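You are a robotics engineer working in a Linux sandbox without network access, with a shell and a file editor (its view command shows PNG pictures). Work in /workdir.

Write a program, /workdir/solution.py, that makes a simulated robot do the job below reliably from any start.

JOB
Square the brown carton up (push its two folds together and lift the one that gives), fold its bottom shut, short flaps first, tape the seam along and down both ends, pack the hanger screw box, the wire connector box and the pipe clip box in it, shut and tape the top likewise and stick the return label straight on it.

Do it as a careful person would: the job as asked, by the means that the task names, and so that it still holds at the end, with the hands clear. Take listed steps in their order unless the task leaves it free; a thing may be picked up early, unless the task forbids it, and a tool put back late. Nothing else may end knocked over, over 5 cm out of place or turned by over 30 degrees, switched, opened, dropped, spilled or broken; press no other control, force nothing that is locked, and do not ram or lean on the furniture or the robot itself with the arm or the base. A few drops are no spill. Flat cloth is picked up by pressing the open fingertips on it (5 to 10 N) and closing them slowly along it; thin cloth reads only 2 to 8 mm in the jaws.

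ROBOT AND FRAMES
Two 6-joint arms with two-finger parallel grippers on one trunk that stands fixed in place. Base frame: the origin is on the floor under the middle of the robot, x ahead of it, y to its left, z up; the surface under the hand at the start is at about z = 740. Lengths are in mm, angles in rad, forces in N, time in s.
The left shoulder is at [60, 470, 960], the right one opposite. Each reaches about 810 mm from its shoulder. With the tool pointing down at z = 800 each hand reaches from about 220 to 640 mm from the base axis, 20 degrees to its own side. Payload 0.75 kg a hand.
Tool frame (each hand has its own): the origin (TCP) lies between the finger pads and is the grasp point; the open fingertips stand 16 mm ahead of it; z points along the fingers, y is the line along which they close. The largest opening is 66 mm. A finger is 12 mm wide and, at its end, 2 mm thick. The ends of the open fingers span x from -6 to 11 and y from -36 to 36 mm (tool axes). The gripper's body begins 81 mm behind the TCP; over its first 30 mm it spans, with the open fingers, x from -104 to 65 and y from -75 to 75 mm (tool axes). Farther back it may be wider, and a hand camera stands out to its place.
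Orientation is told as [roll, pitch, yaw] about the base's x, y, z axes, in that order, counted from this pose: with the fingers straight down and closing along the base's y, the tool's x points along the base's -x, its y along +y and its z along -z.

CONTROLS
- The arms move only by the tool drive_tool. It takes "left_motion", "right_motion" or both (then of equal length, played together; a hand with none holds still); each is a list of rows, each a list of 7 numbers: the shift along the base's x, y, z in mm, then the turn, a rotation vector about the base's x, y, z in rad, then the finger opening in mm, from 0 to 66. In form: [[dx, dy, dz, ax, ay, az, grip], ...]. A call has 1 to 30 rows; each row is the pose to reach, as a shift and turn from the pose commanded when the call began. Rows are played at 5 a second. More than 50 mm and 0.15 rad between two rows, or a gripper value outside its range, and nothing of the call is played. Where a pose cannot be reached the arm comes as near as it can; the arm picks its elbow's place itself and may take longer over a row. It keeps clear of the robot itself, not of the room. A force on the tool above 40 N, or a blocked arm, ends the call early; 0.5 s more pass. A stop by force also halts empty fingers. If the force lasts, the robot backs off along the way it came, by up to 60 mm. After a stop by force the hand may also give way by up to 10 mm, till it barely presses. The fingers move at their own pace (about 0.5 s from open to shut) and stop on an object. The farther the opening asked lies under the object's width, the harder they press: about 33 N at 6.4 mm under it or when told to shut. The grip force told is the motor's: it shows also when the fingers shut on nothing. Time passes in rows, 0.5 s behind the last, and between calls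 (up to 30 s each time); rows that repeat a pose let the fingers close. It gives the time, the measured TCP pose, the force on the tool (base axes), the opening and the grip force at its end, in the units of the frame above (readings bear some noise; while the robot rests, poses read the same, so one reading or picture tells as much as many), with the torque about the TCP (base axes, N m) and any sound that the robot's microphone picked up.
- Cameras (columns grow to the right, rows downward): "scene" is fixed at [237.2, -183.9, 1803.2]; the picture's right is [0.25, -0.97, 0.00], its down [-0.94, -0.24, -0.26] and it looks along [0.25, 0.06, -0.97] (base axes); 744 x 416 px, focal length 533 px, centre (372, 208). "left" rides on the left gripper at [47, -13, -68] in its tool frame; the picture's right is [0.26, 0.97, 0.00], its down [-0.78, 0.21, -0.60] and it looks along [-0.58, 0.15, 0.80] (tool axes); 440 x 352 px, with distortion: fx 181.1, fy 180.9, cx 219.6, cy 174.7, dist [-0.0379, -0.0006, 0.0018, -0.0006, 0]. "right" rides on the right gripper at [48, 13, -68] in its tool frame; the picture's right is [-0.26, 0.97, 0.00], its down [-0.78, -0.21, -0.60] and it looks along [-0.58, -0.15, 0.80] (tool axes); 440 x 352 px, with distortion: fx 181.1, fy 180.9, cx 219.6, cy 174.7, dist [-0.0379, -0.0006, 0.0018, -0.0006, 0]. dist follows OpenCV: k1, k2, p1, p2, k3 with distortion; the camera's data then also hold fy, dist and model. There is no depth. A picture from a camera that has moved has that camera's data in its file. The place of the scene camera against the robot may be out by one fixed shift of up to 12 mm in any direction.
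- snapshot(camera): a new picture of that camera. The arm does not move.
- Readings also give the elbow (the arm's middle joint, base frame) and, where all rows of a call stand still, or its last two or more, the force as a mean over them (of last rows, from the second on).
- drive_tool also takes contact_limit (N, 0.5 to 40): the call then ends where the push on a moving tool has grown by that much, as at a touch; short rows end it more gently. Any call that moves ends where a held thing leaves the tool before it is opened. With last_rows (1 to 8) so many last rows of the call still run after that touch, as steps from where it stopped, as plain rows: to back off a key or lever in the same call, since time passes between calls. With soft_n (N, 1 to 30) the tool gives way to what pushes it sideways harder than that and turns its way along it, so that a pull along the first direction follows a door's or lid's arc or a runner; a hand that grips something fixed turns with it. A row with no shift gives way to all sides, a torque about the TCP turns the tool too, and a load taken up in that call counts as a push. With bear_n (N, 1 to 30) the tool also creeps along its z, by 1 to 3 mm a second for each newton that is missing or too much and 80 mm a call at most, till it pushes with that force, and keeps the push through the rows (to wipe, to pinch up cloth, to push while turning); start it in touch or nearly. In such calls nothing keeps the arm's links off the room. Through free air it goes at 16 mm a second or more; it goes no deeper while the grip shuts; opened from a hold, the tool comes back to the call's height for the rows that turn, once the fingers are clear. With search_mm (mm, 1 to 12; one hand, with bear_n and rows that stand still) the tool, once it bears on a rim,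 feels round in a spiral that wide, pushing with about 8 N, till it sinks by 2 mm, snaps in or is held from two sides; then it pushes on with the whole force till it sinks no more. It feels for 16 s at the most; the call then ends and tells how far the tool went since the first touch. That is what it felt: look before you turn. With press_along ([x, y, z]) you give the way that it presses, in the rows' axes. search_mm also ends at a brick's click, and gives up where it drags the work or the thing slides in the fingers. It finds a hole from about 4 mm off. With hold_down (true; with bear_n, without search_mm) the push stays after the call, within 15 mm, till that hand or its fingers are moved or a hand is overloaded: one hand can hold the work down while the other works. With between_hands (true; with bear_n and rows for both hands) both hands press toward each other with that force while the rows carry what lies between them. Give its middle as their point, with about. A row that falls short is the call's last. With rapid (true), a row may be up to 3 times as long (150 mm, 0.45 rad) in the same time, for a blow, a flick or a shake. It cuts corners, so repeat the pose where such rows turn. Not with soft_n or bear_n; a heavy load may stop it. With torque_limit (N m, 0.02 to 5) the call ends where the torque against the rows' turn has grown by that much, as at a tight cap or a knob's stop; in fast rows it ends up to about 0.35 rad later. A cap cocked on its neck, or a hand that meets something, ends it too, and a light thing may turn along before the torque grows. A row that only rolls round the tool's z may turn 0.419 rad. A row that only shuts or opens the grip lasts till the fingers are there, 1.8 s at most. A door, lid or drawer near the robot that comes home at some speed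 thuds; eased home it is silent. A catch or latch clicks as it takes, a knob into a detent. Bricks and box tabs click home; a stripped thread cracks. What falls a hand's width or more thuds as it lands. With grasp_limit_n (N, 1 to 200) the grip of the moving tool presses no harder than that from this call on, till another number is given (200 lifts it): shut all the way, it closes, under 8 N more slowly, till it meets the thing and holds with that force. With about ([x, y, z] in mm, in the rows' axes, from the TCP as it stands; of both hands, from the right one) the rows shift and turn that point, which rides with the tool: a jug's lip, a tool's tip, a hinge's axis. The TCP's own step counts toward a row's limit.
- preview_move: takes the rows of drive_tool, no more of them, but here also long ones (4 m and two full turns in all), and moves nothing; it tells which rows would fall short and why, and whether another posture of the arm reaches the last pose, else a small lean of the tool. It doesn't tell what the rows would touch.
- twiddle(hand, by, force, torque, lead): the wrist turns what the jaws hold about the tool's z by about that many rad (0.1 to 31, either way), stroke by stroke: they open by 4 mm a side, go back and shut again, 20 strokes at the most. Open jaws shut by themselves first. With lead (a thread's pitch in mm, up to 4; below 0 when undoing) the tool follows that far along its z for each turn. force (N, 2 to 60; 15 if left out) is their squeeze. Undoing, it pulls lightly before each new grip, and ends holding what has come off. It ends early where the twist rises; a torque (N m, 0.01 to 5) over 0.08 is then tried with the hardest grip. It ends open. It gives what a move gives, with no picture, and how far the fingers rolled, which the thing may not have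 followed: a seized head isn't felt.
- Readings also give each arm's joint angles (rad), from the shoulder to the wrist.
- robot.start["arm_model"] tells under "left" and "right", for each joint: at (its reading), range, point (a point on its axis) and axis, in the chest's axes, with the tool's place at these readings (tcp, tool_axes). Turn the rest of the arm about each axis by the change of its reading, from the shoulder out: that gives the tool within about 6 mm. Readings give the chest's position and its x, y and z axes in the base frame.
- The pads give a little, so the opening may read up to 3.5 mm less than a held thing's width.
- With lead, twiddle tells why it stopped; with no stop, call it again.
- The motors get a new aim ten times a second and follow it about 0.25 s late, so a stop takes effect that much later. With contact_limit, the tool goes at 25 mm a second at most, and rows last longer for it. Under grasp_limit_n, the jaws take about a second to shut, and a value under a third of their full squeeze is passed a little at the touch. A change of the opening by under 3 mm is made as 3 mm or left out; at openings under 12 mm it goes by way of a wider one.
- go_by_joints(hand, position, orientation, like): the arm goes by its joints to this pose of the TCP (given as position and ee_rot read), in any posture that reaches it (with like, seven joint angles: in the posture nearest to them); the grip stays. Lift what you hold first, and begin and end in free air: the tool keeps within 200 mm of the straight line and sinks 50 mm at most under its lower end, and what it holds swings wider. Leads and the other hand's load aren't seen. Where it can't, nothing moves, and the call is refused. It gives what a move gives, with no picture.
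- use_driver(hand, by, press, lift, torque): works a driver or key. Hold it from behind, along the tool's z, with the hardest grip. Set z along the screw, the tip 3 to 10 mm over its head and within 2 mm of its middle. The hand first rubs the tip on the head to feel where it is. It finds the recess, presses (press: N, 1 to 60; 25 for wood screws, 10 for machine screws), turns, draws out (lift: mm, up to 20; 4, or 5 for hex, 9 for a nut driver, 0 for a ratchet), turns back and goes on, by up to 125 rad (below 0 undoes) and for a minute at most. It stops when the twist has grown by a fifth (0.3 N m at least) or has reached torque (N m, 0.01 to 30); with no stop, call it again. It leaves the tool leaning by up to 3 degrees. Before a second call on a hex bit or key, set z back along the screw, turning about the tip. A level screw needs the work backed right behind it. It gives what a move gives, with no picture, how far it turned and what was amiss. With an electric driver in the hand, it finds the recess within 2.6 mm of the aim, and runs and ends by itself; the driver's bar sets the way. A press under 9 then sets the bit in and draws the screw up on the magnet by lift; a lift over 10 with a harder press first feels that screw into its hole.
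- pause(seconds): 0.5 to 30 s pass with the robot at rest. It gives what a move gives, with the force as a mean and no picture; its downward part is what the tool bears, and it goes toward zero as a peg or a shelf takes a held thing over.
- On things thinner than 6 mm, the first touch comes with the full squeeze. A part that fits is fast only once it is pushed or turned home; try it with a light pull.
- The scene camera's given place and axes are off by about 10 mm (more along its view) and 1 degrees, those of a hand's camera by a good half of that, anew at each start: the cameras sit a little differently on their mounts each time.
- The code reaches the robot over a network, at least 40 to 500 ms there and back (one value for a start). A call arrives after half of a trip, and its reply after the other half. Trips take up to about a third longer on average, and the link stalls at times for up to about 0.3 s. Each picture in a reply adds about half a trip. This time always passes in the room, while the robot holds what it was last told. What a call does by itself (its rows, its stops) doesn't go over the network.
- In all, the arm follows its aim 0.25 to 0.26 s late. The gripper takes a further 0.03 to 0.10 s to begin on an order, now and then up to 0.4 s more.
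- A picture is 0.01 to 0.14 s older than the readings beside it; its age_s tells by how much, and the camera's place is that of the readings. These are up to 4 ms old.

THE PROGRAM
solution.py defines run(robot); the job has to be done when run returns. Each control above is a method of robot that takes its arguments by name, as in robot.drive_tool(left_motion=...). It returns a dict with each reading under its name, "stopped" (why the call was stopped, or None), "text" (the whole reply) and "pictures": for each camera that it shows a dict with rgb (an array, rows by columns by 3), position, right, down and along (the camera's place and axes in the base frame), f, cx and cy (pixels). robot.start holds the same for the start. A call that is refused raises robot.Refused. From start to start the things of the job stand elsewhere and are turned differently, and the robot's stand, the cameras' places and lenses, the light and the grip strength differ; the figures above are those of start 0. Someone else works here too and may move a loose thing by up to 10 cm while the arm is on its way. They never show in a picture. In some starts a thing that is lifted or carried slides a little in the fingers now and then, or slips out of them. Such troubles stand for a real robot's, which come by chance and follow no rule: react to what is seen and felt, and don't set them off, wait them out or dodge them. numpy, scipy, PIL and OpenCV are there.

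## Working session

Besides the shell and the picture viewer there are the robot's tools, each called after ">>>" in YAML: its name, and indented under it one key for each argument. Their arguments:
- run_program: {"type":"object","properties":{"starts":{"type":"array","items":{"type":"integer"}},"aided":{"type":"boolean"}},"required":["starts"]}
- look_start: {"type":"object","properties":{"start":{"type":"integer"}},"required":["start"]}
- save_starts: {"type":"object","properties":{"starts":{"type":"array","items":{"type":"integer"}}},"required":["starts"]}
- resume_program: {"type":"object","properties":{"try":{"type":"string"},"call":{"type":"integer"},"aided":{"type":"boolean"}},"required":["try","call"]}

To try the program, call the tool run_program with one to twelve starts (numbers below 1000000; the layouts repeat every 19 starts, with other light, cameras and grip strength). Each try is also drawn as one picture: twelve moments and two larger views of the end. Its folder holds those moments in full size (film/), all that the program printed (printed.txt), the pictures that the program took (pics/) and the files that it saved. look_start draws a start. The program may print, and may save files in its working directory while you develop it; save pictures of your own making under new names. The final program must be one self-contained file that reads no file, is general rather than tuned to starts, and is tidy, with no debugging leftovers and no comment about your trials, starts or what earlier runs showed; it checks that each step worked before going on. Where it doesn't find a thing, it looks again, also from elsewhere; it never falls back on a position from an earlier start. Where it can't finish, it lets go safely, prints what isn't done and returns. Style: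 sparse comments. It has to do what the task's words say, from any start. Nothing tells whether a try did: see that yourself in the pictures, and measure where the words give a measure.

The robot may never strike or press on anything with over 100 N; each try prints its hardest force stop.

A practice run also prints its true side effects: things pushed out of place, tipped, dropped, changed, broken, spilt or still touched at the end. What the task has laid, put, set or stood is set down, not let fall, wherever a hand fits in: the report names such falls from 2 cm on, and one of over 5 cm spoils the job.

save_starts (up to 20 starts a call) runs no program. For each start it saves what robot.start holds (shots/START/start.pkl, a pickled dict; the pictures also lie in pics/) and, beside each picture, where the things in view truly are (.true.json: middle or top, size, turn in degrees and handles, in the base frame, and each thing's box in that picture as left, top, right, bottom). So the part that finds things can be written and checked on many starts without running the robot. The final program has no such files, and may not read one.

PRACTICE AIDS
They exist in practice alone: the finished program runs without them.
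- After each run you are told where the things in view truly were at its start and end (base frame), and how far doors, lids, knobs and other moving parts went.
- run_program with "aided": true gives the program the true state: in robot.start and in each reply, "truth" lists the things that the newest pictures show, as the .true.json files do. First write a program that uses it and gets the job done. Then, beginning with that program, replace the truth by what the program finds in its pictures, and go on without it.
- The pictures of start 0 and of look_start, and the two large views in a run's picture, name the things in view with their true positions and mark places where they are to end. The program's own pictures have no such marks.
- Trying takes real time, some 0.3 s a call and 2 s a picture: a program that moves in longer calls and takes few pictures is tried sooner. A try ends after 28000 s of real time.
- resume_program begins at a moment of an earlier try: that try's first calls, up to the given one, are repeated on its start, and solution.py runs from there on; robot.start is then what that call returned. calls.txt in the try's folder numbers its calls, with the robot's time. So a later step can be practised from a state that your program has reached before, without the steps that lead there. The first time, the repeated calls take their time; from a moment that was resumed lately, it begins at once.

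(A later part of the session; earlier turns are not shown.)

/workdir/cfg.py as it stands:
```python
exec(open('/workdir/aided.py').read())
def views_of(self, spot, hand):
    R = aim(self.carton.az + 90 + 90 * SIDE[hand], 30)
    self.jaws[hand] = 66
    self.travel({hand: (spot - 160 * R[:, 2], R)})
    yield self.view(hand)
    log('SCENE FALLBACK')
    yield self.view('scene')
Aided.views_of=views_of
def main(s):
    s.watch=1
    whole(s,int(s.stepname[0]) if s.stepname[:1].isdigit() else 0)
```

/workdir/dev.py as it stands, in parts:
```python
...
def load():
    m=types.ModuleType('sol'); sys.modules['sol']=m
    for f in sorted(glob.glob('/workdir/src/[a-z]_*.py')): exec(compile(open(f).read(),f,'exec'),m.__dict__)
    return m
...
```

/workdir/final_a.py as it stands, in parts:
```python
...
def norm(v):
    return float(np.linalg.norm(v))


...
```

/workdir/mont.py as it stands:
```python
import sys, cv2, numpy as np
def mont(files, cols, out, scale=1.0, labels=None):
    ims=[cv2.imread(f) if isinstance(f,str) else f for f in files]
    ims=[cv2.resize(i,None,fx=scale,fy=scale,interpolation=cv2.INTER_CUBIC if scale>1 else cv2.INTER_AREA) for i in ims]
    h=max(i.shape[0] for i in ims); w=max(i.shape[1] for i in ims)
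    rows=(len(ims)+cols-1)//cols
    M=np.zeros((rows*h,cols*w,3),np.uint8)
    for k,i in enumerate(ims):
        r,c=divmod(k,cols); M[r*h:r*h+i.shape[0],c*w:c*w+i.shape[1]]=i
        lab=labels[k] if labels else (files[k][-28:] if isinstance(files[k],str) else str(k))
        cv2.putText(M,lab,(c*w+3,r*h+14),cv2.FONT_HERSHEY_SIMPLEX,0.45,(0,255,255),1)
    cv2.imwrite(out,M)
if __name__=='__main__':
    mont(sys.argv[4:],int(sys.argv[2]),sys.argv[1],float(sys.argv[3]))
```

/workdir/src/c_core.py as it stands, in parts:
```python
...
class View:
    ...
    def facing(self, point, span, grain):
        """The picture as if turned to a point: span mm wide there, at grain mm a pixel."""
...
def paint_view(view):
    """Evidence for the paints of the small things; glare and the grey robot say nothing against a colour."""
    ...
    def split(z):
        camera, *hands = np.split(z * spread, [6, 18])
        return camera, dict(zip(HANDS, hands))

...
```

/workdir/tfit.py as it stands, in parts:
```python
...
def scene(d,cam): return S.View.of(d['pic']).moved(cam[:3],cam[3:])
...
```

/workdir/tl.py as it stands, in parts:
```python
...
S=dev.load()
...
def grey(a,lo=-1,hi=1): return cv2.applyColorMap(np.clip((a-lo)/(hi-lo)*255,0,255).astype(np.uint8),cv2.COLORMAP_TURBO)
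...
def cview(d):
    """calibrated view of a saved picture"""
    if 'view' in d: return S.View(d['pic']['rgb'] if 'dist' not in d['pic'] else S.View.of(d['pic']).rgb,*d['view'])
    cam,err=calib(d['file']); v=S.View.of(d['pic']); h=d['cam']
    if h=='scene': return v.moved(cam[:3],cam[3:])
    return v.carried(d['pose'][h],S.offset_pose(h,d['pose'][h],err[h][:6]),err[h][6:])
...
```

```bash
cd /workdir; grep -v '^#' runs/142_start113/log.txt | sed -n '/== strip1/,$p' | cut -c1-200 | head -120
```

```text
== strip1 @call 236 pics 40 clock 442 real 630 cpu 32
   ((-12, 150, 18), []) est (-6,-4,131) true (2,-8,134) slope 21 carton (-5,0,-0) g22 holder (67,-5,58) (2,-1,11) F (-1,-1,0)
   held share 0.46 [24.2 17.8 -6.4 -1.4]
   ((-12, 100, 18), []) est (-12,3,101) true (-1,-12,110) slope 21 carton (-5,0,-0) g22 holder (67,-5,58) (1,-0,11) F (1,1,0)
   held share 0.48 [ 23.7  19.4 -12.9  -0.6]
   ((-12, 100, 18), []) est (-13,-1,94) true (-2,-17,111) slope 21 carton (-5,0,-0) g22 holder (67,-5,58) (1,-1,11) F (-0,-5,-6)
   held share 0.50 [ 23.2  19.5 -16.9   0.5]
off [-6.7  0.8 18.2] [ 97.9 -47.9 245.5]
   ((-12, 60, 18), []) est (-13,-0,61) true (-3,-19,80) slope 21 carton (-5,0,-0) g22 holder (67,-5,58) (2,-1,11) F (2,1,2)
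   ((-12, 50, 18), []) est (-13,-3,52) true (-3,-23,71) slope 21 carton (-5,0,-0) g22 holder (67,-5,58) (2,-0,12) F (0,2,1)
   ((-12, 40, 18), []) est (-16,-1,50) true (-6,-19,69) slope 20 carton (-5,0,-0) g22 holder (67,-5,58) (1,-1,11) F (1,1,2)
   ((-12, 30, 18), []) est (-18,0,45) true (-10,-18,70) slope 18 carton (-5,0,-0) g22 holder (67,-5,58) (1,-1,11) F (-0,1,4)
   ((-12, 20, 18), []) est (-19,0,40) true (-13,-18,70) slope 16 carton (-5,0,-0) g22 holder (67,-5,58) (2,-2,12) F (-0,1,4)
   ((-12, 10, 18), []) est (-19,1,32) true (-16,-18,69) slope 14 carton (-5,0,-0) g22 holder (67,-5,58) (2,-1,12) F (0,1,6)
   ((-12, 0, 18), []) est (-19,1,22) true (-19,-18,68) slope 12 carton (-5,0,-0) g23 holder (67,-5,58) (2,-2,13) F (-1,2,6)
   ((-12, -10, 18), []) est (-22,2,18) true (-23,-19,70) slope 9 carton (-5,0,-0) g23 holder (67,-5,58) (3,-1,12) F (-1,0,7)
   ((-12, -20, 18), []) est (-25,2,16) true (-24,-17,69) slope 8 carton (-5,0,-0) g23 holder (67,-5,57) (3,-1,12) F (-1,1,9)
Trouble: the tape does not take.

== back @call 267 pics 55 clock 474 real 693 cpu 34
   held share 0.67 [21.6 14.   4.5 -7.1]
   share 0.72 [ 461.9 -624.2   14.8]
   gun off by [-4.2  4.3  0. ] 3.1
  standing (435,-29,875) 98 moved (7,8) err ? l95 r102 f*91 b*45 []
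excess 1011.2 (425,-40,875) 90
base {'left': (0, False), 'right': (0, False)}
span 250.0 [array([119.7,  12.5,  -0.6]), array([-130.3,   13.8,   -1.2])]
  standing (433,-35,875) 91 moved (8,5) err (1,8,1) l95/94 r102/93 f91/54 b45/43 [89.4]
SLIDE from (435,-29,875) 98 to (425,-40,875) 90
  standing (432,-37,875) 89 moved (-1,-1) err ? l95 r102 f91 b45 []
    flap down 6.1
    straddle 17.2
  standing (456,-42,875) 79 moved (24,-5) err (0,5,1) l95/94 r102/93 f*87/88 b*72/71 [87.9]
Trouble: the fingers are beside the seam.

  standing (436,-22,875) 68 moved (-20,20) err ? l95 r102 f*93 b*52 []
excess 15330.8 (425,-40,875) 90
base {'left': (0, False), 'right': (180, False)}
span 252.7 [array([141.1,  14.7,  -2.4]), array([-111.5,   11.6,    0.4])]
  standing (439,-37,875) 94 moved (14,3) err (0,7,1) l95/94 r102/93 f93/54 b52/52 [87.7]
  standing (426,-42,875) 92 moved (-12,-6) err (-0,7,1) l95/94 r102/93 f93/54 b52/52 [87.7]
SLIDE from (436,-22,875) 68 to (425,-40,875) 90
  standing (426,-42,875) 95 moved (-0,1) err ? l95 r102 f93 b52 []
    flap down 6.3
    straddle 22.7
  standing (427,-44,875) 94 moved (1,-2) err (1,5,0) l95/94 r102/93 f*92/90 b*88/90 [87.7]
== tape @call 370 pics 67 clock 681 real 970 cpu 43
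   share 0.70 [ 462.  -624.6   15. ]
   held share 0.65 [23.1  8.9 -0.8 -4. ]
   gun right true lean 23 off (1,-2,-13) held (23,9,-1,-4) g22
  standing (426,-45,875) 94 moved (-1,-1) err (0,5,1) l95/94 r102/93 f90/90 b90/90 [87.7]
== strip1 @call 384 pics 72 clock 705 real 1014 cpu 45
   ((-12, 150, 18), []) est (-7,-5,133) true (-2,-7,134) slope 21 carton (-5,-1,-1) g22 holder (66,8,58) (1,-1,12) F (-0,1,2)
   held share 0.46 [20.7 15.7 -6.3 -2.6]
   ((-12, 100, 18), []) est (-13,1,100) true (-3,-11,108) slope 21 carton (-5,-1,-1) g22 holder (66,8,58) (-0,-1,12) F (1,-2,-1)
   held share 0.47 [ 20.7  17.5 -16.3   0.5]
   ((-12, 100, 18), []) est (-12,-2,93) true (-4,-17,111) slope 21 carton (-5,-1,-1) g22 holder (66,8,58) (0,0,11) F (1,-5,-9)
   held share 0.49 [ 20.   18.8 -22.3   0.6]
   ((-12, 100, 18), []) est (-13,1,102) true (-5,-17,126) slope 21 carton (-5,-1,-1) g22 holder (66,8,58) (1,-0,12) F (-0,-6,-8)
off [-4.9  5.3 24.5] [ 84.6 -53.3 250. ]
   ((-12, 60, 18), []) est (-12,0,69) true (-4,-17,92) slope 21 carton (-5,-1,-1) g22 holder (66,9,58) (0,-1,13) F (-1,1,1)
   ((-12, 50, 18), []) est (-12,1,59) true (-5,-15,84) slope 21 carton (-5,-1,-1) g22 holder (66,9,58) (-1,0,12) F (-0,1,2)
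   ((-12, 40, 18), []) est (-12,0,48) true (-5,-16,74) slope 21 carton (-5,-1,-1) g22 holder (66,9,58) (0,0,12) F (-1,1,1)
   ((-12, 30, 18), []) est (-15,1,46) true (-6,-17,70) slope 20 carton (-5,-1,-1) g22 holder (66,9,58) (-0,-1,12) F (-0,2,3)
   ((-12, 20, 18), []) est (-16,2,41) true (-9,-17,70) slope 18 carton (-5,-1,-1) g22 holder (66,9,58) (0,1,11) F (-1,1,3)
   ((-12, 10, 18), []) est (-18,3,36) true (-14,-17,71) slope 16 carton (-5,-1,-1) g22 holder (66,9,58) (1,0,12) F (0,2,5)
   ((-12, 0, 18), []) est (-18,4,28) true (-16,-17,70) slope 14 carton (-5,-1,-1) g22 holder (66,9,58) (0,-1,12) F (-1,2,6)
   ((-12, -10, 18), []) est (-18,3,19) true (-19,-18,70) slope 12 carton (-5,-1,-1) g23 holder (66,9,58) (-0,1,12) F (-1,1,5)
   ((-12, -20, 18), []) est (-20,4,14) true (-22,-19,69) slope 10 carton (-5,0,-1) g23 holder (66,9,58) (0,-1,12) F (0,1,7)
Trouble: the tape does not take.

== back @call 417 pics 88 clock 738 real 1074 cpu 46
   held share 0.57 [17.2 12.7  6.8 -9.8]
   share 0.72 [ 464.3 -626.3   13.6]
   gun off by [-1.   0.4  0. ] 1.8
  standing (434,-36,875) 96 moved (8,9) err ? l95 r102 f*92 b*45 []
excess 533.8 (425,-40,875) 90
    flap down 6.1
    straddle 15.3
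  standing (456,-48,875) 83 moved (22,-13) err (1,6,1) l95/94 r102/93 f*90/90 b*45/43 [87.7]
== tape @call 457 pics 93 clock 815 real 1178 cpu 49
   share 0.70 [ 464.7 -626.5   13.5]
   held share 0.66 [23.7  9.7 -0.8 -5.2]
   gun right true lean 24 off (1,-3,-15) held (24,10,-1,-5) g22
  standing (455,-48,875) 82 moved (-1,0) err (-0,6,1) l95/94 r102/93 f90/90 b90/43 [87.7]
== strip1 @call 471 pics 98 clock 840 real 1216 cpu 51
   ((-12, 150, 18), []) est (-7,-3,132) true (-2,-6,134) slope 21 carton (-6,1,-1) g22 holder (73,-22,58) (-1,-1,11) F (-1,1,1)
   held share 0.41 [21.6 17.3 -4.  -4.6]
   ((-12, 100, 18), []) est (-13,2,102) true (-1,-10,108) slope 21 carton (-6,1,-1) g22 holder (73,-22,58) (-1,-1,12) F (1,0,0)
   held share 0.45 [ 21.2  19.3 -10.9  -3.2]
   ((-12, 100, 18), []) est (-13,-2,94) true (-2,-18,108) slope 21 carton (-6,1,-1) g22 holder (73,-22,58) (1,0,12) F (0,-0,-6)
   held share 0.48 [ 21.9  19.4 -16.7  -0. ]
   ((-12, 100, 18), []) est (-11,-1,94) true (-2,-17,114) slope 21 carton (-6,1,-1) g22 holder (73,-22,58) (-1,-2,11) F (0,-2,-9)
off [-4.1  2.5 22.3] [ 93.1 -47.7 247.4]
   ((-12, 60, 18), []) est (-12,1,68) true (-2,-14,87) slope 21 carton (-6,1,-1) g22 holder (73,-22,58) (-0,-1,11) F (-1,1,0)
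   ((-12, 50, 18), []) est (-11,0,58) true (-3,-16,77) slope 21 carton (-6,1,-1) g22 holder (73,-22,58) (-1,-1,12) F (0,2,2)
   ((-12, 40, 18), []) est (-12,1,50) true (-2,-14,69) slope 21 carton (-5,1,-1) g22 holder (73,-22,58) (-0,-0,12) F (-0,1,2)
   ((-12, 30, 18), []) est (-14,3,47) true (-6,-12,70) slope 19 carton (-6,1,-1) g22 holder (73,-22,58) (-0,-1,10) F (0,1,3)
   ((-12, 20, 18), []) est (-15,3,42) true (-9,-11,69) slope 17 carton (-6,1,-1) g22 holder (73,-22,58) (-0,-1,11) F (1,2,5)
   ((-12, 10, 18), []) est (-16,4,36) true (-11,-11,68) slope 15 carton (-6,1,-1) g22 holder (73,-22,58) (-0,-1,11) F (0,1,6)
   ((-12, 0, 18), []) est (-16,4,27) true (-15,-11,68) slope 13 carton (-6,1,-1) g22 holder (73,-22,58) (1,-1,11) F (-0,1,5)
   ((-12, -10, 18), []) est (-17,4,19) true (-18,-12,68) slope 10 carton (-6,1,-1) g23 holder (73,-22,58) (-1,-2,12) F (0,2,6)
   ((-12, -20, 18), []) est (-21,5,17) true (-21,-10,70) slope 8 carton (-6,1,-1) g23 holder (73,-21,58) (-2,-2,12) F (-0,1,8)
Trouble: the tape does not take.

== back @call 504 pics 114 clock 873 real 1275 cpu 52
   held share 0.61 [19.4 12.7  5.4 -8.9]
   share 0.76 [ 466.3 -622.5   13.2]
   gun off by [1.3 3.6 0. ] 1.5
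fit -5147
  standing (455,-48,875) 82 moved (0,0) err ? l95 r102 f*90 b*90 [87.7]
Trouble: the carton is not where it stood.

fit -5163
  standing (455,-48,875) 82 moved (0,0) err ? l95 r102 f*90 b*90 [87.7]
Trouble: the carton is not where it stood.

fit -6072
  standing (455,-48,875) 82 moved (0,0) err ? l95 r102 f*90 b*90 [87.7]
Trouble: the carton is not where it stood.
```

```bash
cd /workdir; grep -v '^#' runs/142_start112/log.txt | sed -n '/== strip1/,$p' | cut -c1-170 | head -16; grep -v '^#' runs/142_start114/log.txt | sed -n '/== strip1/,$p' | cut -c1-170 | head -16; for s in 139_start104 135_start97 135_start98 134_start77 134_start86 134_start85; do echo $s; grep -B5 -A1 "held thing left" runs/$s/log.txt | cut -c1-150 | tail -8; done; ls runs/142_start113/p | grep png | awk -F_ '$1>=225 && $1<=270' | tr '\n' ' '
```

```text
== strip1 @call 259 pics 45 clock 504 real 676 cpu 34
   ((-12, 150, 18), []) est (-4,-4,135) true (0,-5,138) slope 21 carton (-1,-7,-0) g22 holder (67,-6,58) (3,-2,11) F (-1,-0,0)
   held share 0.60 [31.3 11.  -1.3 -4.7]
   ((-12, 100, 18), []) est (-15,2,101) true (-6,1,104) slope 21 carton (-1,-7,-0) g22 holder (67,-6,58) (2,-2,12) F (-1,-1,0)
   held share 0.57 [31.2 11.3 -0.8 -5.4]
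off [-8.5  4.  14.7] [129.8 -31.8 219.5]
   ((-12, 60, 18), ['rip']) est (-17,2,66) true (-8,0,70) slope 19 carton (-1,-7,-0) g22 holder (67,-6,58) (2,-1,11) F (1,-1,2)
   ((-12, 37, 18), []) est (-21,6,57) true (-15,3,69) slope 15 carton (-1,-7,-0) g22 holder (67,-6,58) (1,0,13) F (-0,0,6)
   ((20, 37, 18), ['rip']) est (9,2,55) true (14,-1,69) slope 15 carton (-1,-7,-0) g22 holder (67,-6,58) (0,0,13) F (3,-3,2)
   ((52, 37, 18), ['rip']) est (38,-1,54) true (42,-5,70) slope 14 carton (-1,-7,-0) g22 holder (67,-6,58) (0,-0,13) F (2,-4,2)
   ((84, 33, 16), ['rip']) est (70,-3,53) true (74,-4,70) slope 11 carton (-1,-7,-0) g22 holder (67,-6,58) (1,-0,12) F (4,-6,2)
   ((114, 33, 14), ['rip']) est (99,-1,51) true (104,-2,68) slope 9 carton (-1,-7,-0) g22 holder (67,-6,58) (1,-0,12) F (5,-6,2)
   ((152, 33, 9), ['rip']) est (142,-1,37) true (152,-2,38) slope 10 carton (-1,-7,-0) g22 holder (67,-6,58) (1,-1,12) F (5,-6,-1)
   held share 0.24 [30.7 11.8 -0.7 -6.9]
   ((-1,), []) est (143,0,36) true (153,0,37) slope 11 carton (-1,-9,-0) g22 holder (62,3,58) (-1,2,26) F (4,-5,-2)
   ((156, 32, 4), []) est (156,-4,32) true (166,-5,32) slope 5 carton (-1,-9,-0) g22 holder (60,3,58) (0,1,28) F (4,-5,-0)
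== strip1 @call 275 pics 41 clock 483 real 675 cpu 31
   ((-12, 150, 18), []) est (-5,-3,131) true (2,-1,133) slope 21 carton (3,-7,-0) g22 holder (63,1,58) (1,-2,12) F (-1,-1,0)
   held share 0.60 [28.2 17.7 -4.5 -7.4]
   ((-12, 100, 18), []) est (-12,2,100) true (-2,-1,106) slope 21 carton (3,-7,-0) g22 holder (63,1,58) (1,-2,12) F (0,0,1)
   held share 0.58 [28.7 14.7 -2.1 -6.5]
off [-7.4  3.5 19.2] [123.2 -33.1 227.5]
   ((-12, 60, 18), []) est (-16,-0,67) true (-8,-2,70) slope 20 carton (3,-7,-0) g22 holder (63,1,58) (1,-2,13) F (-1,1,0)
   ((-12, 50, 18), []) est (-18,3,66) true (-11,-1,69) slope 19 carton (3,-7,-0) g22 holder (63,1,58) (0,-1,11) F (1,1,3)
   ((-12, 40, 18), ['rip']) est (-19,4,60) true (-14,-2,68) slope 17 carton (3,-7,-0) g22 holder (63,1,58) (1,-2,12) F (1,1,3)
   ((-12, 17, 18), ['rip']) est (-21,3,43) true (-22,-0,69) slope 12 carton (3,-7,-0) g22 holder (63,1,58) (1,-2,12) F (0,1,6)
   ((20, 17, 18), ['rip']) est (7,-1,40) true (5,0,68) slope 11 carton (3,-7,-0) g23 holder (63,1,58) (1,-1,11) F (3,-7,2)
   ((52, 17, 18), ['rip']) est (38,-1,40) true (37,-1,69) slope 10 carton (3,-7,-0) g23 holder (63,1,58) (1,-3,11) F (4,-6,2)
   ((84, 13, 16), ['rip']) est (70,1,39) true (69,4,69) slope 8 carton (3,-7,-0) g23 holder (63,1,58) (0,-2,12) F (4,-6,3)
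   ((114, 13, 14), ['rip']) est (100,0,39) true (101,0,68) slope 6 carton (3,-7,-0) g23 holder (63,1,58) (2,-2,12) F (5,-6,3)
   ((152, 13, 9), ['rip']) est (143,-1,19) true (160,10,-1) slope 16 carton (3,-7,-0) g23 holder (63,1,58) (2,-1,12) F (5,-6,-1)
   held share 0.47 [26.1 13.  -5.9 -6.2]
139_start104
== back @call 435 pics 132 clock 637 real 1133 cpu 58
#436 R(268,-113,1224) lag(-4,-3,11) F(4,7,4) g22
#437 R(268,-113,1224) lag(-4,-3,11) F(5,4,4) g22
   held share 0.71 [20.4  6.6 -0.6 -2.1]
#440 R(609,-636,1067) lag(0,15,18) F(7,-4,-0) g22
#441 R(613,-633,1008) lag(1,1,6) F(5,-2,0) g0 !!stopped in row 8 (right hand): the held thing left the tool; the comma
#442 R(613,-633,1008) lag(0,0,0) F(3,-1,1) g0
135_start97
#1021 R(266,-85,1127) lag(-2,1,10) F(2,3,1) g22
   held share 0.33 [ 23.3   9.   -1.2 -22.6]
#1024 R(548,-628,1065) lag(13,-8,29) F(14,-8,-0) g22
#1025 R(545,-626,1006) lag(2,-3,7) F(0,-1,0) g22
#1026 R(546,-626,1006) lag(1,-0,9) F(2,-2,2) g22
#1027 R(479,-650,944) lag(-48,-15,-124) F(-1,0,-1) g0 !!stopped in row 8 (right hand): the held thing left the tool; the comma
#1028 R(426,-672,789) lag(-3,-7,-10) F(2,-2,4) g0
135_start98
#366 L(284,458,1052) lag(11,17,42) F(8,-0,3) g66
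== back @call 367 pics 62 clock 688 real 1015 cpu 65
#368 R(271,-85,1232) lag(5,7,40) F(-6,-8,-6) g22
#369 R(271,-85,1231) lag(5,7,41) F(3,3,3) g22
   held share 0.60 [ 28.5   7.5   0.4 -15.6]
#372 R(561,-796,1048) lag(11,14,44) F(7,-7,3) g0 !!stopped in row 23 (right hand): the held thing left the tool; the comm {'heard': 'thud'}
Trouble: an arm was stopped on its way.
134_start77
#365 R(271,-113,1229) lag(3,6,43) F(-1,1,-0) g22
   held share 0.52 [30.2  3.6  2.3  6.2]
#368 R(581,-584,1028) lag(7,9,58) F(15,-6,-5) g22
#369 R(580,-582,976) lag(9,8,34) F(1,-0,4) g23
#370 R(579,-583,974) lag(8,7,36) F(-1,1,1) g23
#371 R(557,-581,951) lag(-94,2,-126) F(-1,1,-1) g0 !!stopped in row 3 (right hand): the held thing left the tool; the comma
#372 R(471,-579,805) lag(1,-0,-8) F(4,0,5) g0
134_start86
--
#359 R(270,-112,1231) lag(4,5,44) F(-2,-0,-1) g22
#360 R(270,-113,1231) lag(4,6,44) F(-4,-4,-7) g22
   held share 0.54 [30.3  7.8  0.  -1.1]
#363 R(554,-639,1045) lag(10,18,53) F(2,-2,-1) g22
#364 R(559,-639,993) lag(7,6,23) F(0,-1,12) g22
#365 R(556,-640,978) lag(8,8,36) F(0,0,2) g0 !!stopped in row 3 (right hand): the held thing left the tool; the comma
#366 R(453,-691,836) lag(-5,2,-17) F(2,-1,4) g0
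134_start85
--
#357 L(285,462,1050) lag(6,6,39) F(8,-0,3) g66
== back @call 358 pics 59 clock 625 real 907 cpu 58
#359 R(269,-94,1240) lag(4,7,38) F(-1,-2,1) g22
#360 R(270,-94,1240) lag(4,7,38) F(-1,-1,0) g22
   held share 0.66 [31.9 11.  -0.2 -3.1]
#363 R(605,-641,1058) lag(2,19,31) F(1,-0,2) g0 !!stopped in row 21 (right hand): the held thing left the tool; the comm {'heard': 'thud'}
Trouble: an arm was stopped on its way.
0232_right.png 0233_scene.png 0234_right.png 0235_scene.png 0238_scene.png 0239_scene.png 0241_scene.png 0242_scene.png 0244_scene.png 0245_scene.png 0247_scene.png 0249_scene.png 0251_scene.png 0253_scene.png 0255_scene.png 0257_scene.png 0259_scene.png 0261_scene.png 0263_scene.png 0270_right.png 
```

```bash
cd /workdir; cat tl.py; sed -n '/^def gun_faces/,/^def hanging_gun/p' src/c_core.py; sed -n '/^def paint_view/,/^def /p' src/c_core.py; sed -n '/^class Painted/,/^def /p' src/c_core.py | head -70; cat tgun.py | head -40; grep -n "def gst" -A14 aided.py
```

```text
"""Test data loader."""
import cv2,numpy as np,pickle,glob,os,json
from mont import mont
np.set_printoptions(precision=1,suppress=True,linewidth=200)
def load(f):
    if not f.endswith('.pkl'): f=glob.glob('/workdir/runs/'+f.split('/')[0]+'/p/'+f.split('/')[1]+'*.pkl')[0]
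    d=pickle.load(open(f,'rb')); d['pic']['rgb']=cv2.imread(f[:-4]+'.png')[...,::-1].copy(); d['file']=f
    d['T']={t['name'].replace('brown carton ',''):t for t in d['truth'] or []}; d['cam']=f[:-4].split('_')[-1]
    return d
def proj(pic,p):
    d=(np.asarray(p,float)-pic['position'])@np.array([pic['right'],pic['down'],pic['along']]).T
    return d[...,:2]/d[...,2:]*pic['f']+(pic['cx'],pic['cy'])
def crop(im,c,r,s):
    cx,cy=int(c[0]),int(c[1]); i=cv2.copyMakeBorder(im,400,400,400,400,0)
    return cv2.resize(i[cy+400-r:cy+400+r,cx+400-r:cx+400+r],None,fx=s,fy=s,interpolation=cv2.INTER_CUBIC)

if os.path.exists('/workdir/v/a.png'): os.remove('/workdir/v/a.png')
import dev,time
S=dev.load()
def true_standing(d,guess):
    T=d['T']; cs=[]
    for n,t in T.items():
        if n.endswith('flap') and 'axis' in t and abs(t['axis'][2])<.2:
            pv=np.array(t['pivot'],float); a=S.azimuth(t['axis']); long=n.split()[0] in('front','back')
            if long:
                az=S.wrap(a-90,180)+90; f=S.heading(az-90); cs.append((pv-np.sign((pv-guess.c)@f)*87*f,az))
    if not cs: return None,{}
    k=S.Thing(np.mean([c for c,_ in cs],0),np.mean([a for _,a in cs])); ang={}
    up='bottom' if guess.c[2]>850 else 'top'
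    for n in ('left','right','front','back'):
        m=f'{n} {up} flap'
        if m in T:
            q=k.local(np.array(T[m]['pivot'])); ang[('left' if q[0]>0 else 'right') if n in('left','right') else ('back' if q[1]>0 else 'front')]=T[m]['now']
    return k,ang
def overlay(v,faces,s=1):
    im=v.rgb[...,::-1].copy(); c=v.paint(faces); im[c>=S.EDGES]=(0,0,255); return im
def grey(a,lo=-1,hi=1): return cv2.applyColorMap(np.clip((a-lo)/(hi-lo)*255,0,255).astype(np.uint8),cv2.COLORMAP_TURBO)
def calib(run):
    r=int(run.split('start')[1].split('/')[0]); return pickle.load(open(f'/workdir/v/c_{r}.pkl','rb')) if os.path.exists(f'/workdir/v/c_{r}.pkl') else (np.zeros(6),{h:np.zeros(12) for h in S.HANDS})
def cview(d):
    """calibrated view of a saved picture"""
    if 'view' in d: return S.View(d['pic']['rgb'] if 'dist' not in d['pic'] else S.View.of(d['pic']).rgb,*d['view'])
    cam,err=calib(d['file']); v=S.View.of(d['pic']); h=d['cam']
    if h=='scene': return v.moved(cam[:3],cam[3:])
    return v.carried(d['pose'][h],S.offset_pose(h,d['pose'][h],err[h][:6]),err[h][6:])
def top(v,k,z,w,h,g=.5):
    e,f=np.meshgrid(np.arange(-w/2,w/2,g),np.arange(-h/2,h/2,g))
    return v.sample(v.rgb,S.level(k.c,z)+e[...,None]*k.e+f[...,None]*k.f)
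def gun_faces(view, origin, axes):
    eye = (view.eye - origin) @ axes
    roll = [(ROLL, AMBER, True)] + [(HUB + 26 * np.sign(eye[2]) * Z, RED, True)] * int(abs(eye[2]) > 40)
    parts = sorted([[(HANDLE, RED, True)], roll, [(ROLLER, GREY, False)]], key=lambda part: -norm(part[0][0].mean(0) - eye))
    return [(origin + corners @ axes.T, code, outlined) for part in parts for corners, code, outlined in part]


def lying_gun(x, y, az):
    return vec(x, y, TABLE + 29), turn(Z, az)


# ---------------------------------------------------------------- calibration

def ground(z=TABLE, grain=2.):
    x, y = np.meshgrid(np.arange(150, 760, grain), np.arange(-880, 540, grain))
    return np.dstack([x, y, np.full_like(x, z)])


def wood_grain(view, points):
    """The pattern of the table as seen from above, and where it shows well."""
    light, red, yellow = view.tones(1.)
    wood = np.float32((red > 0) & (red + yellow > .15) & (red + yellow < 1.1) & (light > np.percentile(light, 90) - 1.3))
    d, top = points - view.eye, view.sample(light, points)
    return (np.clip(blur(top, .8) - blur(top, 3), -.06, .06),
            view.sample(wood, points) * (np.linalg.norm(d, axis=2) < -2.1 * d[..., 2]) * (d @ view.axes[:, 2] > 0))


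def match_grain(scene, view, points, reach, half=12):
    """Pixels of the two pictures that show the same patches of the table, with their heights."""
    whole, (part, clear) = wood_grain(scene, points)[0], wood_grain(view, points)
    pairs, m = [], half + reach
    spots = np.argwhere(cv2.blur(clear, (2 * half + 1,) * 2)[m:-m:7, m:-m:7] > .93) * 7 + m
    for i, j in spots[::1 + len(spots) // 160]:
        fit = cv2.matchTemplate(whole[i - m:i + m + 1, j - m:j + m + 1], part[i - half:i + half + 1, j - half:j + half + 1],
                                cv2.TM_CCOEFF_NORMED)
        _, best, _, (x, y) = cv2.minMaxLoc(fit)
        if best > .6 and 0 < min(x, y) and max(x, y) < 2 * reach:
            pairs.append([*scene.project(points[i + y - reach, j + x - reach]), *view.project(points[i, j]), points[i, j, 2]])
    return np.reshape(pairs, (-1, 5))


FINGER_CORNERS = np.array([[6, 34.3, TIP], [6, -34.3, TIP]])


def finger_corners(views, pose):
    """The open fingers' corners in a hand's pictures: black in all of them."""
    view, (p, R) = views[0], pose
    grey = blur(np.max([v.rgb.mean(2) for v in views], 0), 1)
    blobs, corners = cv2.connectedComponents(np.uint8(grey < .38 * np.percentile(grey, 75)))[1], []
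    for corner in FINGER_CORNERS:
        at, *ends = view.project(p + (corner + [[0, 0, 0], [-11, 0, 0], [3, .35 * corner[1], -20]]) @ R.T)
        near = blobs * (np.linalg.norm(view.pixels() - at, axis=2) < 50)
        if not near.any():
            raise Failed('a finger does not show in its camera')
        finger = view.pixels()[near == np.bincount(near[near > 0]).argmax()]
        corners.append(finger[np.argmin(finger @ sum(unit(end - at) for end in ends))])
    return np.array(corners)


def calibrate(scene, shots, points):
    """Errors of the scene camera, the joints and the hand cameras that make all pictures of the table agree."""
    spread = np.r_[12, 12, 15, [.017] * 3, np.tile([.015, .012, .012, .05, .04, .06, 5, 5, 5, .01, .01, .01], 2)]
    corners = {h: finger_corners([view for view, _ in shots[h]], shots[h][0][1]) for h in HANDS}

    def split(z):
        camera, *hands = np.split(z * spread, [6, 18])
        return camera, dict(zip(HANDS, hands))

    def views(z):
        camera, errors = split(z)
        return scene.moved(camera[:3], camera[3:]), [view.carried(pose, offset_pose(h, pose, errors[h][:6]), errors[h][6:])
                                                     for h in HANDS for view, pose in shots[h]]

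    def misfit(z):
        above, below = views(z)
        return np.concatenate([(view.on_level(m[:, 2:4], m[:, 4]) - above.on_level(m[:, :2], m[:, 4]))[:, :2]
                               for view, m in zip(below, matches)])

    def residuals(z, scale):
        errors, miss = split(z)[1], misfit(z)
        size = np.linalg.norm(miss, axis=1, keepdims=True) / scale + 1e-9
        tips = [shots[h][0][0].carried(shots[h][0][1], (0 * Z, np.eye(3)), errors[h][6:]).project(FINGER_CORNERS) - corners[h]
                for h in HANDS]
        return np.r_[(miss * np.sqrt(np.log1p(size ** 2)) / size).ravel() / 6, np.ravel(tips) / 1.5, z]

    z = np.zeros(len(spread))
    for reach, scale in (30, 12), (12, 4), (5, 2.5):
        above, below = views(z)
        matches = [match_grain(above, view, points, reach) for view in below]
        z = least_squares(residuals, z, args=(scale,), max_nfev=12, ftol=1e-4).x
    good = np.linalg.norm(misfit(z), axis=1) < 4
    log('calibrated', good.sum(), len(good), [len(m) for m in matches], z)
    if good.sum() < max(150, .5 * len(good)):
        raise Failed('the cameras do not agree')
    return split(z)


# ---------------------------------------------------------------- finding things

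def find_flat(scene, empty):
    view = carton_view(scene, empty, vec(450, -330, TABLE), 1000)

    def score(x):
        return view.score(lying_faces(view, *x, 1))

    places = itertools.product(range(320, 640, 30), range(-480, -60, 30), range(60, 130, 10))
    best, x = max((maximise(score, seed, (12, 12, 4), 10, 24) for seed in sorted(places, key=score)[-4:]), key=lambda fit: fit[0])
    return fit_lying(scene, empty, vec(*x, 2), False)


def surprise(x, expected, spread):
    """A bounded price for straying from what is expected, so that clear evidence still wins."""
    return 220 * np.sum(1 - 1 / (1 + ((x - expected) / spread) ** 2))


def fit_lying(scene, empty, guess, wide):
    view = carton_view(scene, empty, vec(guess[0], guess[1] - 60, TABLE + 60), 720)

    def score(x):
        return view.score(lying_faces(view, *x)) - 5 * surprise(x[3], guess[3], 8)

    seeds = [(guess, (6, 6, 2, 3))]
    if wide:
        for turns, angles in (range(-75, 76, 15), [1]), ((-15, 0, 15), (25, 50, 70, 90)):
            places = [guess * (1, 1, 1, 0) + step for step in itertools.product(range(-100, 101, 50), range(-120, 121, 40), turns, angles)]
            seeds += [(seed, (20, 20, 6, 8)) for seed in sorted(places, key=score)[-2:]]
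    best, x = max((maximise(score, *seed, 12, 28) for seed in seeds), key=lambda fit: fit[0])
    return maximise(score, np.r_[x[:3], max(x[3], 0)], (2, 2, .7, 2), 6, 20)


def fit_standing(scene, empty, height, guess, free):
    """Place, turn, shear and flap angles; only the free flaps may be far from their guess."""
    view = carton_view(scene, empty, vec(guess[0], guess[1], height), 560)
    gap = bool({'front', 'back'} & set(free) and min(guess[4:6]) > 60)
    free = [4 + FLAPS.index(flap) for flap in free]
    # A long flap that is half open looks much like a shut one, so it has to show clearly.
    likely, doubt = (90, 2) if gap else (guess[free], 1)
    stiff = np.array([0, 0, 0, 40 if height == ON_BOTTOM else 6] + [1.5 * (i not in free) for i in range(4, 8)])

    def score(x):
        return (view.score(standing_faces(view, height, *x, gap=gap)) - stiff @ (x - guess) ** 2 - doubt * surprise(x[free], likely, 15)
                - surprise(x[:3], guess[:3], (25, 25, 8)))

    def flaps(x):
        for i in free[::-1]:
            x = max((np.r_[x[:i], angle, x[i + 1:]] for angle in range(-42, 115, 6)), key=score)
        return x

    places = [guess + np.r_[shift, np.zeros(5)] for shift in itertools.product(*[range(-100, 101, 25)] * 2, (-20, -10, 0, 10, 20))]
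    fits = []
    for seed in [guess, flaps(guess)] + sorted(places, key=score)[-2:]:
        x = maximise(score, seed, (12, 12, 4, 1, 2, 2, 2, 2), 7, 24)[1]
        fits.append(maximise(score, flaps(x), (3, 3, 1.5, 1, 4, 4, 4, 4), 7, 24))
    return maximise(score, flaps(max(fits, key=lambda fit: fit[0])[1]), (2, 2, 1, 1, 3, 3, 3, 3), 8, 28)


def search(view, faces, centre, span, angles, fits, flat=False):
    """The place and turn (x, y, az) at which a model best fits, with its mean evidence; it is swept over a level first."""
    plan = paint_view(view.from_above(centre, span, 1.5 if flat else 3.))
    points, seeds = plan.on_level(plan.pixels(), centre[2]), []
    allowed, middle = fits(points), np.rint(plan.centre).astype(int)
    for az in angles:
        canvas = plan.paint(faces(plan, *centre[:2], az))
        x, y, w, h = cv2.boundingRect(canvas)
        fit = sum(cv2.filter2D(plan.maps[code], -1, np.float32(canvas[y:y + h, x:x + w] == code), anchor=tuple(middle - (x, y)),
                               borderType=cv2.BORDER_CONSTANT) for code in range(1, EDGES + 8 * flat) if code in canvas)
        seeds.append((*points.reshape(-1, 3)[np.where(allowed, fit, -1e6).argmax(), :2], az))
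    view = plan if flat else paint_view(view)

    def score(x):
        return view.score(faces(view, *x))

    x = max((maximise(score, seed, (4, 4, 4), 8, 20) for seed in sorted(seeds, key=score)[-4:]), key=lambda fit: fit[0])[1]
    log('   share', '%.2f' % view.share(faces(view, *x)), x)
    return view.share(faces(view, *x)), x


def find_box(view, name, centre, span, fits):
    floor, size = centre[2], BOXES[name]
    share, x = search(view, lambda view, *x: box_faces(name, floor, *x), centre + size[2] * Z, span, range(0, 180, 6), fits, True)
    return share, Thing((x[0], x[1], floor), x[2], size)


def find_label(view, fits):
    share, x = search(view, lambda view, *x: feeder_faces(*x), vec(520, 0, LABEL_HEIGHT), 760, range(-90, 91, 10), fits)
    return Thing((x[0], x[1], LABEL_HEIGHT), x[2]) if share > .35 else None


def find_stuck_label(view, k):
    """The label on the carton's top, in the carton's frame."""
    top = k.c[2] + TOP_FACE
    share, x = search(view, lambda view, x, y, az: label_faces(Thing((x, y, top), az)), level(k.c, top), 400,
                      k.az + np.arange(-30, 31, 6), lambda p: np.all(abs(k.local(p)[..., :2] - (0, LABEL_PLACE)) < (70, 30), -1), True)
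    return Thing(k.local(vec(x[0], x[1], top)), wrap(x[2] - k.az, 180)) if share > .45 else None


def fit_held_label(view, tip, az):
    """How the drooping label lies in the fingers: along, across and turned."""
    view = paint_view(view.facing(tip + 40 * heading(az), 300, 1.5))

    def faces(along, across, skew):
        k = Thing(Thing(tip, az).at(along, across), az + skew)
        return [(np.array([k.at(s * cos(DROOP), f * LABEL[1] / 2, -s * sin(DROOP)) for s, f in ((0, -1), (97, -1), (97, 1), (0, 1))]),
                 WHITE, True)]

    x = max((maximise(lambda x: view.score(faces(*x)), (0, 0, skew), (6, 6, 6), 10, 24) for skew in (-20, 0, 20)),
            key=lambda fit: fit[0])[1]
    log('   label share', '%.2f' % view.share(faces(*x)), x)
    return x if view.share(faces(*x)) > .3 else None


def find_gun(view):
    share, x = search(view, lambda view, *x: gun_faces(view, *lying_gun(*x)), vec(420, -620, TABLE + 50), 900, range(-60, 61, 6),
                      lambda p: p[..., 1] < -300)
    return Thing(Thing((x[0], x[1], TABLE), x[2]).at(93, -17), x[2], GUN) if share > .4 else None


def taped(scene, close, k, side):
    """Whether tape runs from the seam's middle down one end: it changes the top's colour and reddens the wall."""
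    points = np.array([[k.at(side * e, f, TOP_FACE) for f in (-42, -38, -34, -15, -11, -7, 7, 11, 15, 34, 38, 42)] for e in range(0, 116, 10)])
    change = np.zeros(len(points))
    for view in scene, close:
        tones = view.sample(view.tones(1.2).transpose(1, 2, 0).copy(), points)
        left, on, right = np.median(tones[:, :3], 1), np.median(tones[:, 3:9], 1), np.median(tones[:, 9:], 1)
        seen = np.min([np.linalg.norm((on - beside) * (.5, 1, 1), axis=1) for beside in (left, right)], 0)
        change = np.maximum(change, (tones[..., 0].min(1) > 3) * seen)
    points = np.array([[k.at(side * (LENGTH / 2 + CARD), f, TOP_FACE - down) for f in range(-46, 46)] for down in range(9, 41)])
    bands = close.sample(close.rgb, points).reshape(4, 8, -1, 3)
    left, on, right = (np.log(bands[:, :, a:b].mean((1, 2)) + 2) @ (1, -1, 0) for a, b in ((0, 14), (31, 61), (78, 92)))
    log('   tape', side, np.rint(100 * change).astype(int), np.rint(100 * (on - np.maximum(left, right))).astype(int))
    bare = np.r_[change < .09, on - np.maximum(left, right) < .04]
    return not np.any(bare[1:] & bare[:-1]) and not bare[len(change)]


def find_edges(scene, close):
    """The table's near edge (x) and left edge (y); the hand's picture fills in where the other ends or is hidden."""
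    points = ground()
    x, y = points[0, :, 0], points[:, 0, 1]
    middle = (abs(points[..., 0] - 460) < 120) & (abs(points[..., 1] - 80) < 150)

    def wood_in(view):
        light, red, yellow = (view.sample(tone, points) for tone in view.tones(1.))
        warm = red + yellow
        return np.uint8((warm > .5 * np.percentile(warm[middle], 85)) & (light > np.percentile(light[middle], 70) - .6))

    wood = wood_in(scene) | cv2.erode(wood_in(close), disc(4))
    edge = x[np.cumsum(.35 - wood[(y > -150) & (y < 200)].mean(0)).argmax()]
    return edge, y[np.cumsum((wood[:, (x > edge + 15) & (x < edge + 300)].mean(1) - .3) * (y > 0)).argmax()]


def hanging_gun(hand, pose, lean, along, across, aside):
def paint_view(view):
    """Evidence for the paints of the small things; glare and the grey robot say nothing against a colour."""
    tones = view.tones()
    light, red, yellow = tones
    light, neutral = light - np.percentile(light, 85), ramp(abs(red) + abs(yellow), .28, .12)
    tints = [ramp(-red, -.02, .16), ramp(-yellow, -.04, .16), np.minimum(ramp(red, .18, .45), ramp(yellow, .1, .3)),
             np.minimum(ramp(red, .25, .5), ramp(yellow, .4, .2)), np.minimum(ramp(yellow, .4, .65), ramp(red, .1, .3))]
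    white = np.minimum(neutral, ramp(light, -.5, -.15))
    pale = np.minimum(ramp(abs(red) + abs(yellow), .42, .18), ramp(light, -1.6, -.6))
    shades = [np.maximum(white, -.3), .5 * pale, -.8 * np.maximum(white, 0), np.minimum(neutral, ramp(light, -.25, -.55))]
    view.weigh(shades + [tint * (1 - neutral) / 2 * (light > -2.1) for tint in tints], 4 * edge_maps(steps(tones), .08))
    return view


def oblong(k, e0, e1, half, *heights):
from tl import *
import sys
SH=[0]
def lg(*a): SH[0]=a[1]
S.log=lg
def truegun(t,hand,R):
    c=S.vec(*t['centre']); h=S.vec(*t['handles'][0]); a=S.unit(c-h); w=S.unit(np.cross(a,-S.SIDE[hand]*R[:,1])); u=S.turn(w,-10.3)@a; v=np.cross(w,u); return h,np.stack([u,v,w],1)
ims=[];L=[]
for run in sys.argv[1:]:
    last=-9
    for f in sorted(glob.glob(f'runs/{run}/p/*.pkl')):
        d=pickle.load(open(f,'rb'))
        if not('hover' in d['who'] or 'pass_gun' in d['who']): continue
        d=load(f); n=int(f.split('/')[-1][:4])
        if n-last<6 and d['cam']=='scene': continue
        last=n
        if 'red tape gun' not in d['T']: continue
        t=d['T']['red tape gun']; cam,err=calib(f)
        hand=min(S.HANDS,key=lambda h:(d['jaws'][h]>0)*1000+S.norm(d['pose'][h][0]-t['handles'][0])); pose=S.offset_pose(hand,d['pose'][hand],err[hand][:6])
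        dn=pose[1].T@-S.Z; guess=S.vec(np.degrees(np.arctan2(dn[0],dn[2])),S.LEVER[hand]-230,0,0); v=cview(d)
        x=S.fit_hanging([v],hand,pose,guess); o,A=truegun(t,hand,pose[1])
        if x is None: print(run,n,'none',SH[0]); x=guess
        o2,A2=S.hanging_gun(hand,pose,*x); o3,A3=S.hanging_gun(hand,pose,*guess)
        print(run[-9:],n,d['cam'],hand,SH[0],x-guess,'roller err',o2+A2@S.ROLLER_AT-o-A@S.ROLLER_AT,'guess',o3+A3@S.ROLLER_AT-o-A@S.ROLLER_AT,'handle',o2-o)
        z=v.facing(o2+100*A2[:,0],420,1.7); ims.append(overlay(z,S.gun_faces(z,o2,A2))); L.append(f'{run[-7:]} {n}')
mont(ims[:18],6,'v/a.png',1,L)
37:    def gst(s,tag,hand):
38-        txt=''
39-        if s.watch and s.truth:
40-            s.snap('scene'); k=s.tstand()[0]
41-            if s.has('red tape gun'):
42-                k=s.tk=k or getattr(s,'tk',s.carton); o,A=s.tgun(hand); txt=f"true {I(k.local(o+A@ROLLER_AT)*(SIDE[hand],1,1))} slope {np.degrees(np.arctan2(-A[2,0],-SIDE[hand]*A[:,0]@k.e)):.0f} carton {I([*s.carton.local(k.c)[:2],k.az-s.carton.az])}"
43-        log('  ',str((tuple(round(x) for x in tag[0]),tag[1])),'est',I(s.roller(hand)),txt,'g%.0f'%s.opening(hand),*(('holder',I(s.carton.local(s.tip(HANDS[hand=='left']))),I(s.carton.axes@s.force(HANDS[hand=='left'])),'F',I(s.carton.axes@s.force(hand))) if s.watch else ()))
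44-    def gpose(s,hand):
45-        if not(s.watch and s.truth): return
46-        s.snap('right')
47-        if s.has('red tape gun'):
48-            o,A=s.tgun(hand); R=s.pose(hand)[1]; log('   gun',hand,'true lean %.0f'%np.degrees(np.arctan2(A[:,0]@R[:,0],A[:,0]@R[:,2])),'off',I((o-s.tip(hand))@A),'held',I(s.held),'g%.0f'%s.opening(hand))
49-    def lab(s,tag):
50-        if not(s.watch and s.truth): return
51-        s.snap('scene'); k=s.tstand()[0] or s.carton
```

```bash
cd /workdir; cat > /tmp/th.py <<'E'
from tl import *
import sys
S.log=lambda *a:None
ims=[];L=[]
for run in sys.argv[1:]:
    for f in sorted(glob.glob(f'runs/{run}/p/*scene.pkl')):
        d=pickle.load(open(f,'rb'))
        if 'hover' not in d['who'] or 'lay_strip' not in d['who'] or 'gst' in d['who']: continue
        d=load(f); n=int(f.split('/')[-1][:4]); v=cview(d)
        if len(ims)==0: print(d.keys(),d['who'])
        t=d['T']['red tape gun']; hand=min(S.HANDS,key=lambda h:(d['jaws'][h]>0)*1000+S.norm(d['pose'][h][0]-t['handles'][0]))
        c=S.vec(*t['centre']); z=v.facing(c,420,1.); ims.append(z.rgb[...,::-1].copy()); L.append(f'{run[-7:]} {n}')
        pz=S.paint_view(v.facing(c,420,1.)); ims.append(grey(pz.maps[S.AMBER])); L.append('amber'); ims.append(grey(pz.maps[S.RED])); L.append('red')
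        break
mont(ims[:18],3,'v/a.png',1,L)
E
PYTHONPATH=.:$PYTHONPATH python3 /tmp/th.py 142_start113 142_start112; sed -n '/def tgun/,/def gst/p' aided.py; grep -n "def snap" -A16 aided.py dev.py | head -60
```

```text
dict_keys(['view', 'carton', 'flaps', 'held', 'pic', 'truth', 'who', 'pose', 'jaws', 'step', 'file', 'T', 'cam']) ['main', 'persist', 'seal', 'tape', 'lay_strip', 'hover', 'see_held_gun', 'view']
    def tgun(s,hand):
        t=s.truth['red tape gun']; c=vec(*t['centre']); h=vec(*t['handles'][0]); a=unit(c-h); R=s.pose(hand)[1]
        w=unit(np.cross(a,-SIDE[hand]*R[:,1])); u=turn(w,-10.3)@a; return h,np.stack([u,np.cross(w,u),w],1)
    def gst(s,tag,hand):
aided.py:4:    def snap(s,c): return s.view(c)
aided.py-5-    def has(s,n): return n in getattr(s,'seen',())
aided.py-6-    def tstand(s):
aided.py-7-        T={n:s.truth[n] for n in s.seen}; g=s.carton; cs=[]
aided.py-8-        for n,t in T.items():
aided.py-9-            if n.endswith('flap') and n.split()[0] in('front','back') and 'axis' in t and abs(t['axis'][2])<.2:
aided.py-10-                pv=vec(*t['pivot']); az=wrap(azimuth(t['axis'])-90,180)+90; f=heading(az-90); cs.append((pv-np.sign((pv-g.c)@f)*87*f,az))
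aided.py-11-        if not cs: return None,{}
aided.py-12-        k=Thing(level(np.mean([c for c,_ in cs],0),g.c[2]),np.mean([a for _,a in cs])); ang={}
aided.py-13-        for n in FLAPS:
aided.py-14-            m=f"{n} {'bottom' if g.c[2]>850 else 'top'} flap"
aided.py-15-            if m in T:
aided.py-16-                d=k.local(vec(*T[m]['pivot'])); ang[('left' if d[0]>0 else 'right') if n in('left','right') else ('back' if d[1]>0 else 'front')]=T[m]['now']
aided.py-17-        return k,ang
aided.py-18-    def shear(s): T=s.truth; return [T[k]['now'] if k!='back wall' else 180-T[k]['now'] for k in ('left wall','right wall','back wall') if s.has(k)][:1]
aided.py-19-    def see_standing(s,*free,**kw):
aided.py-20-        g=s.carton
```

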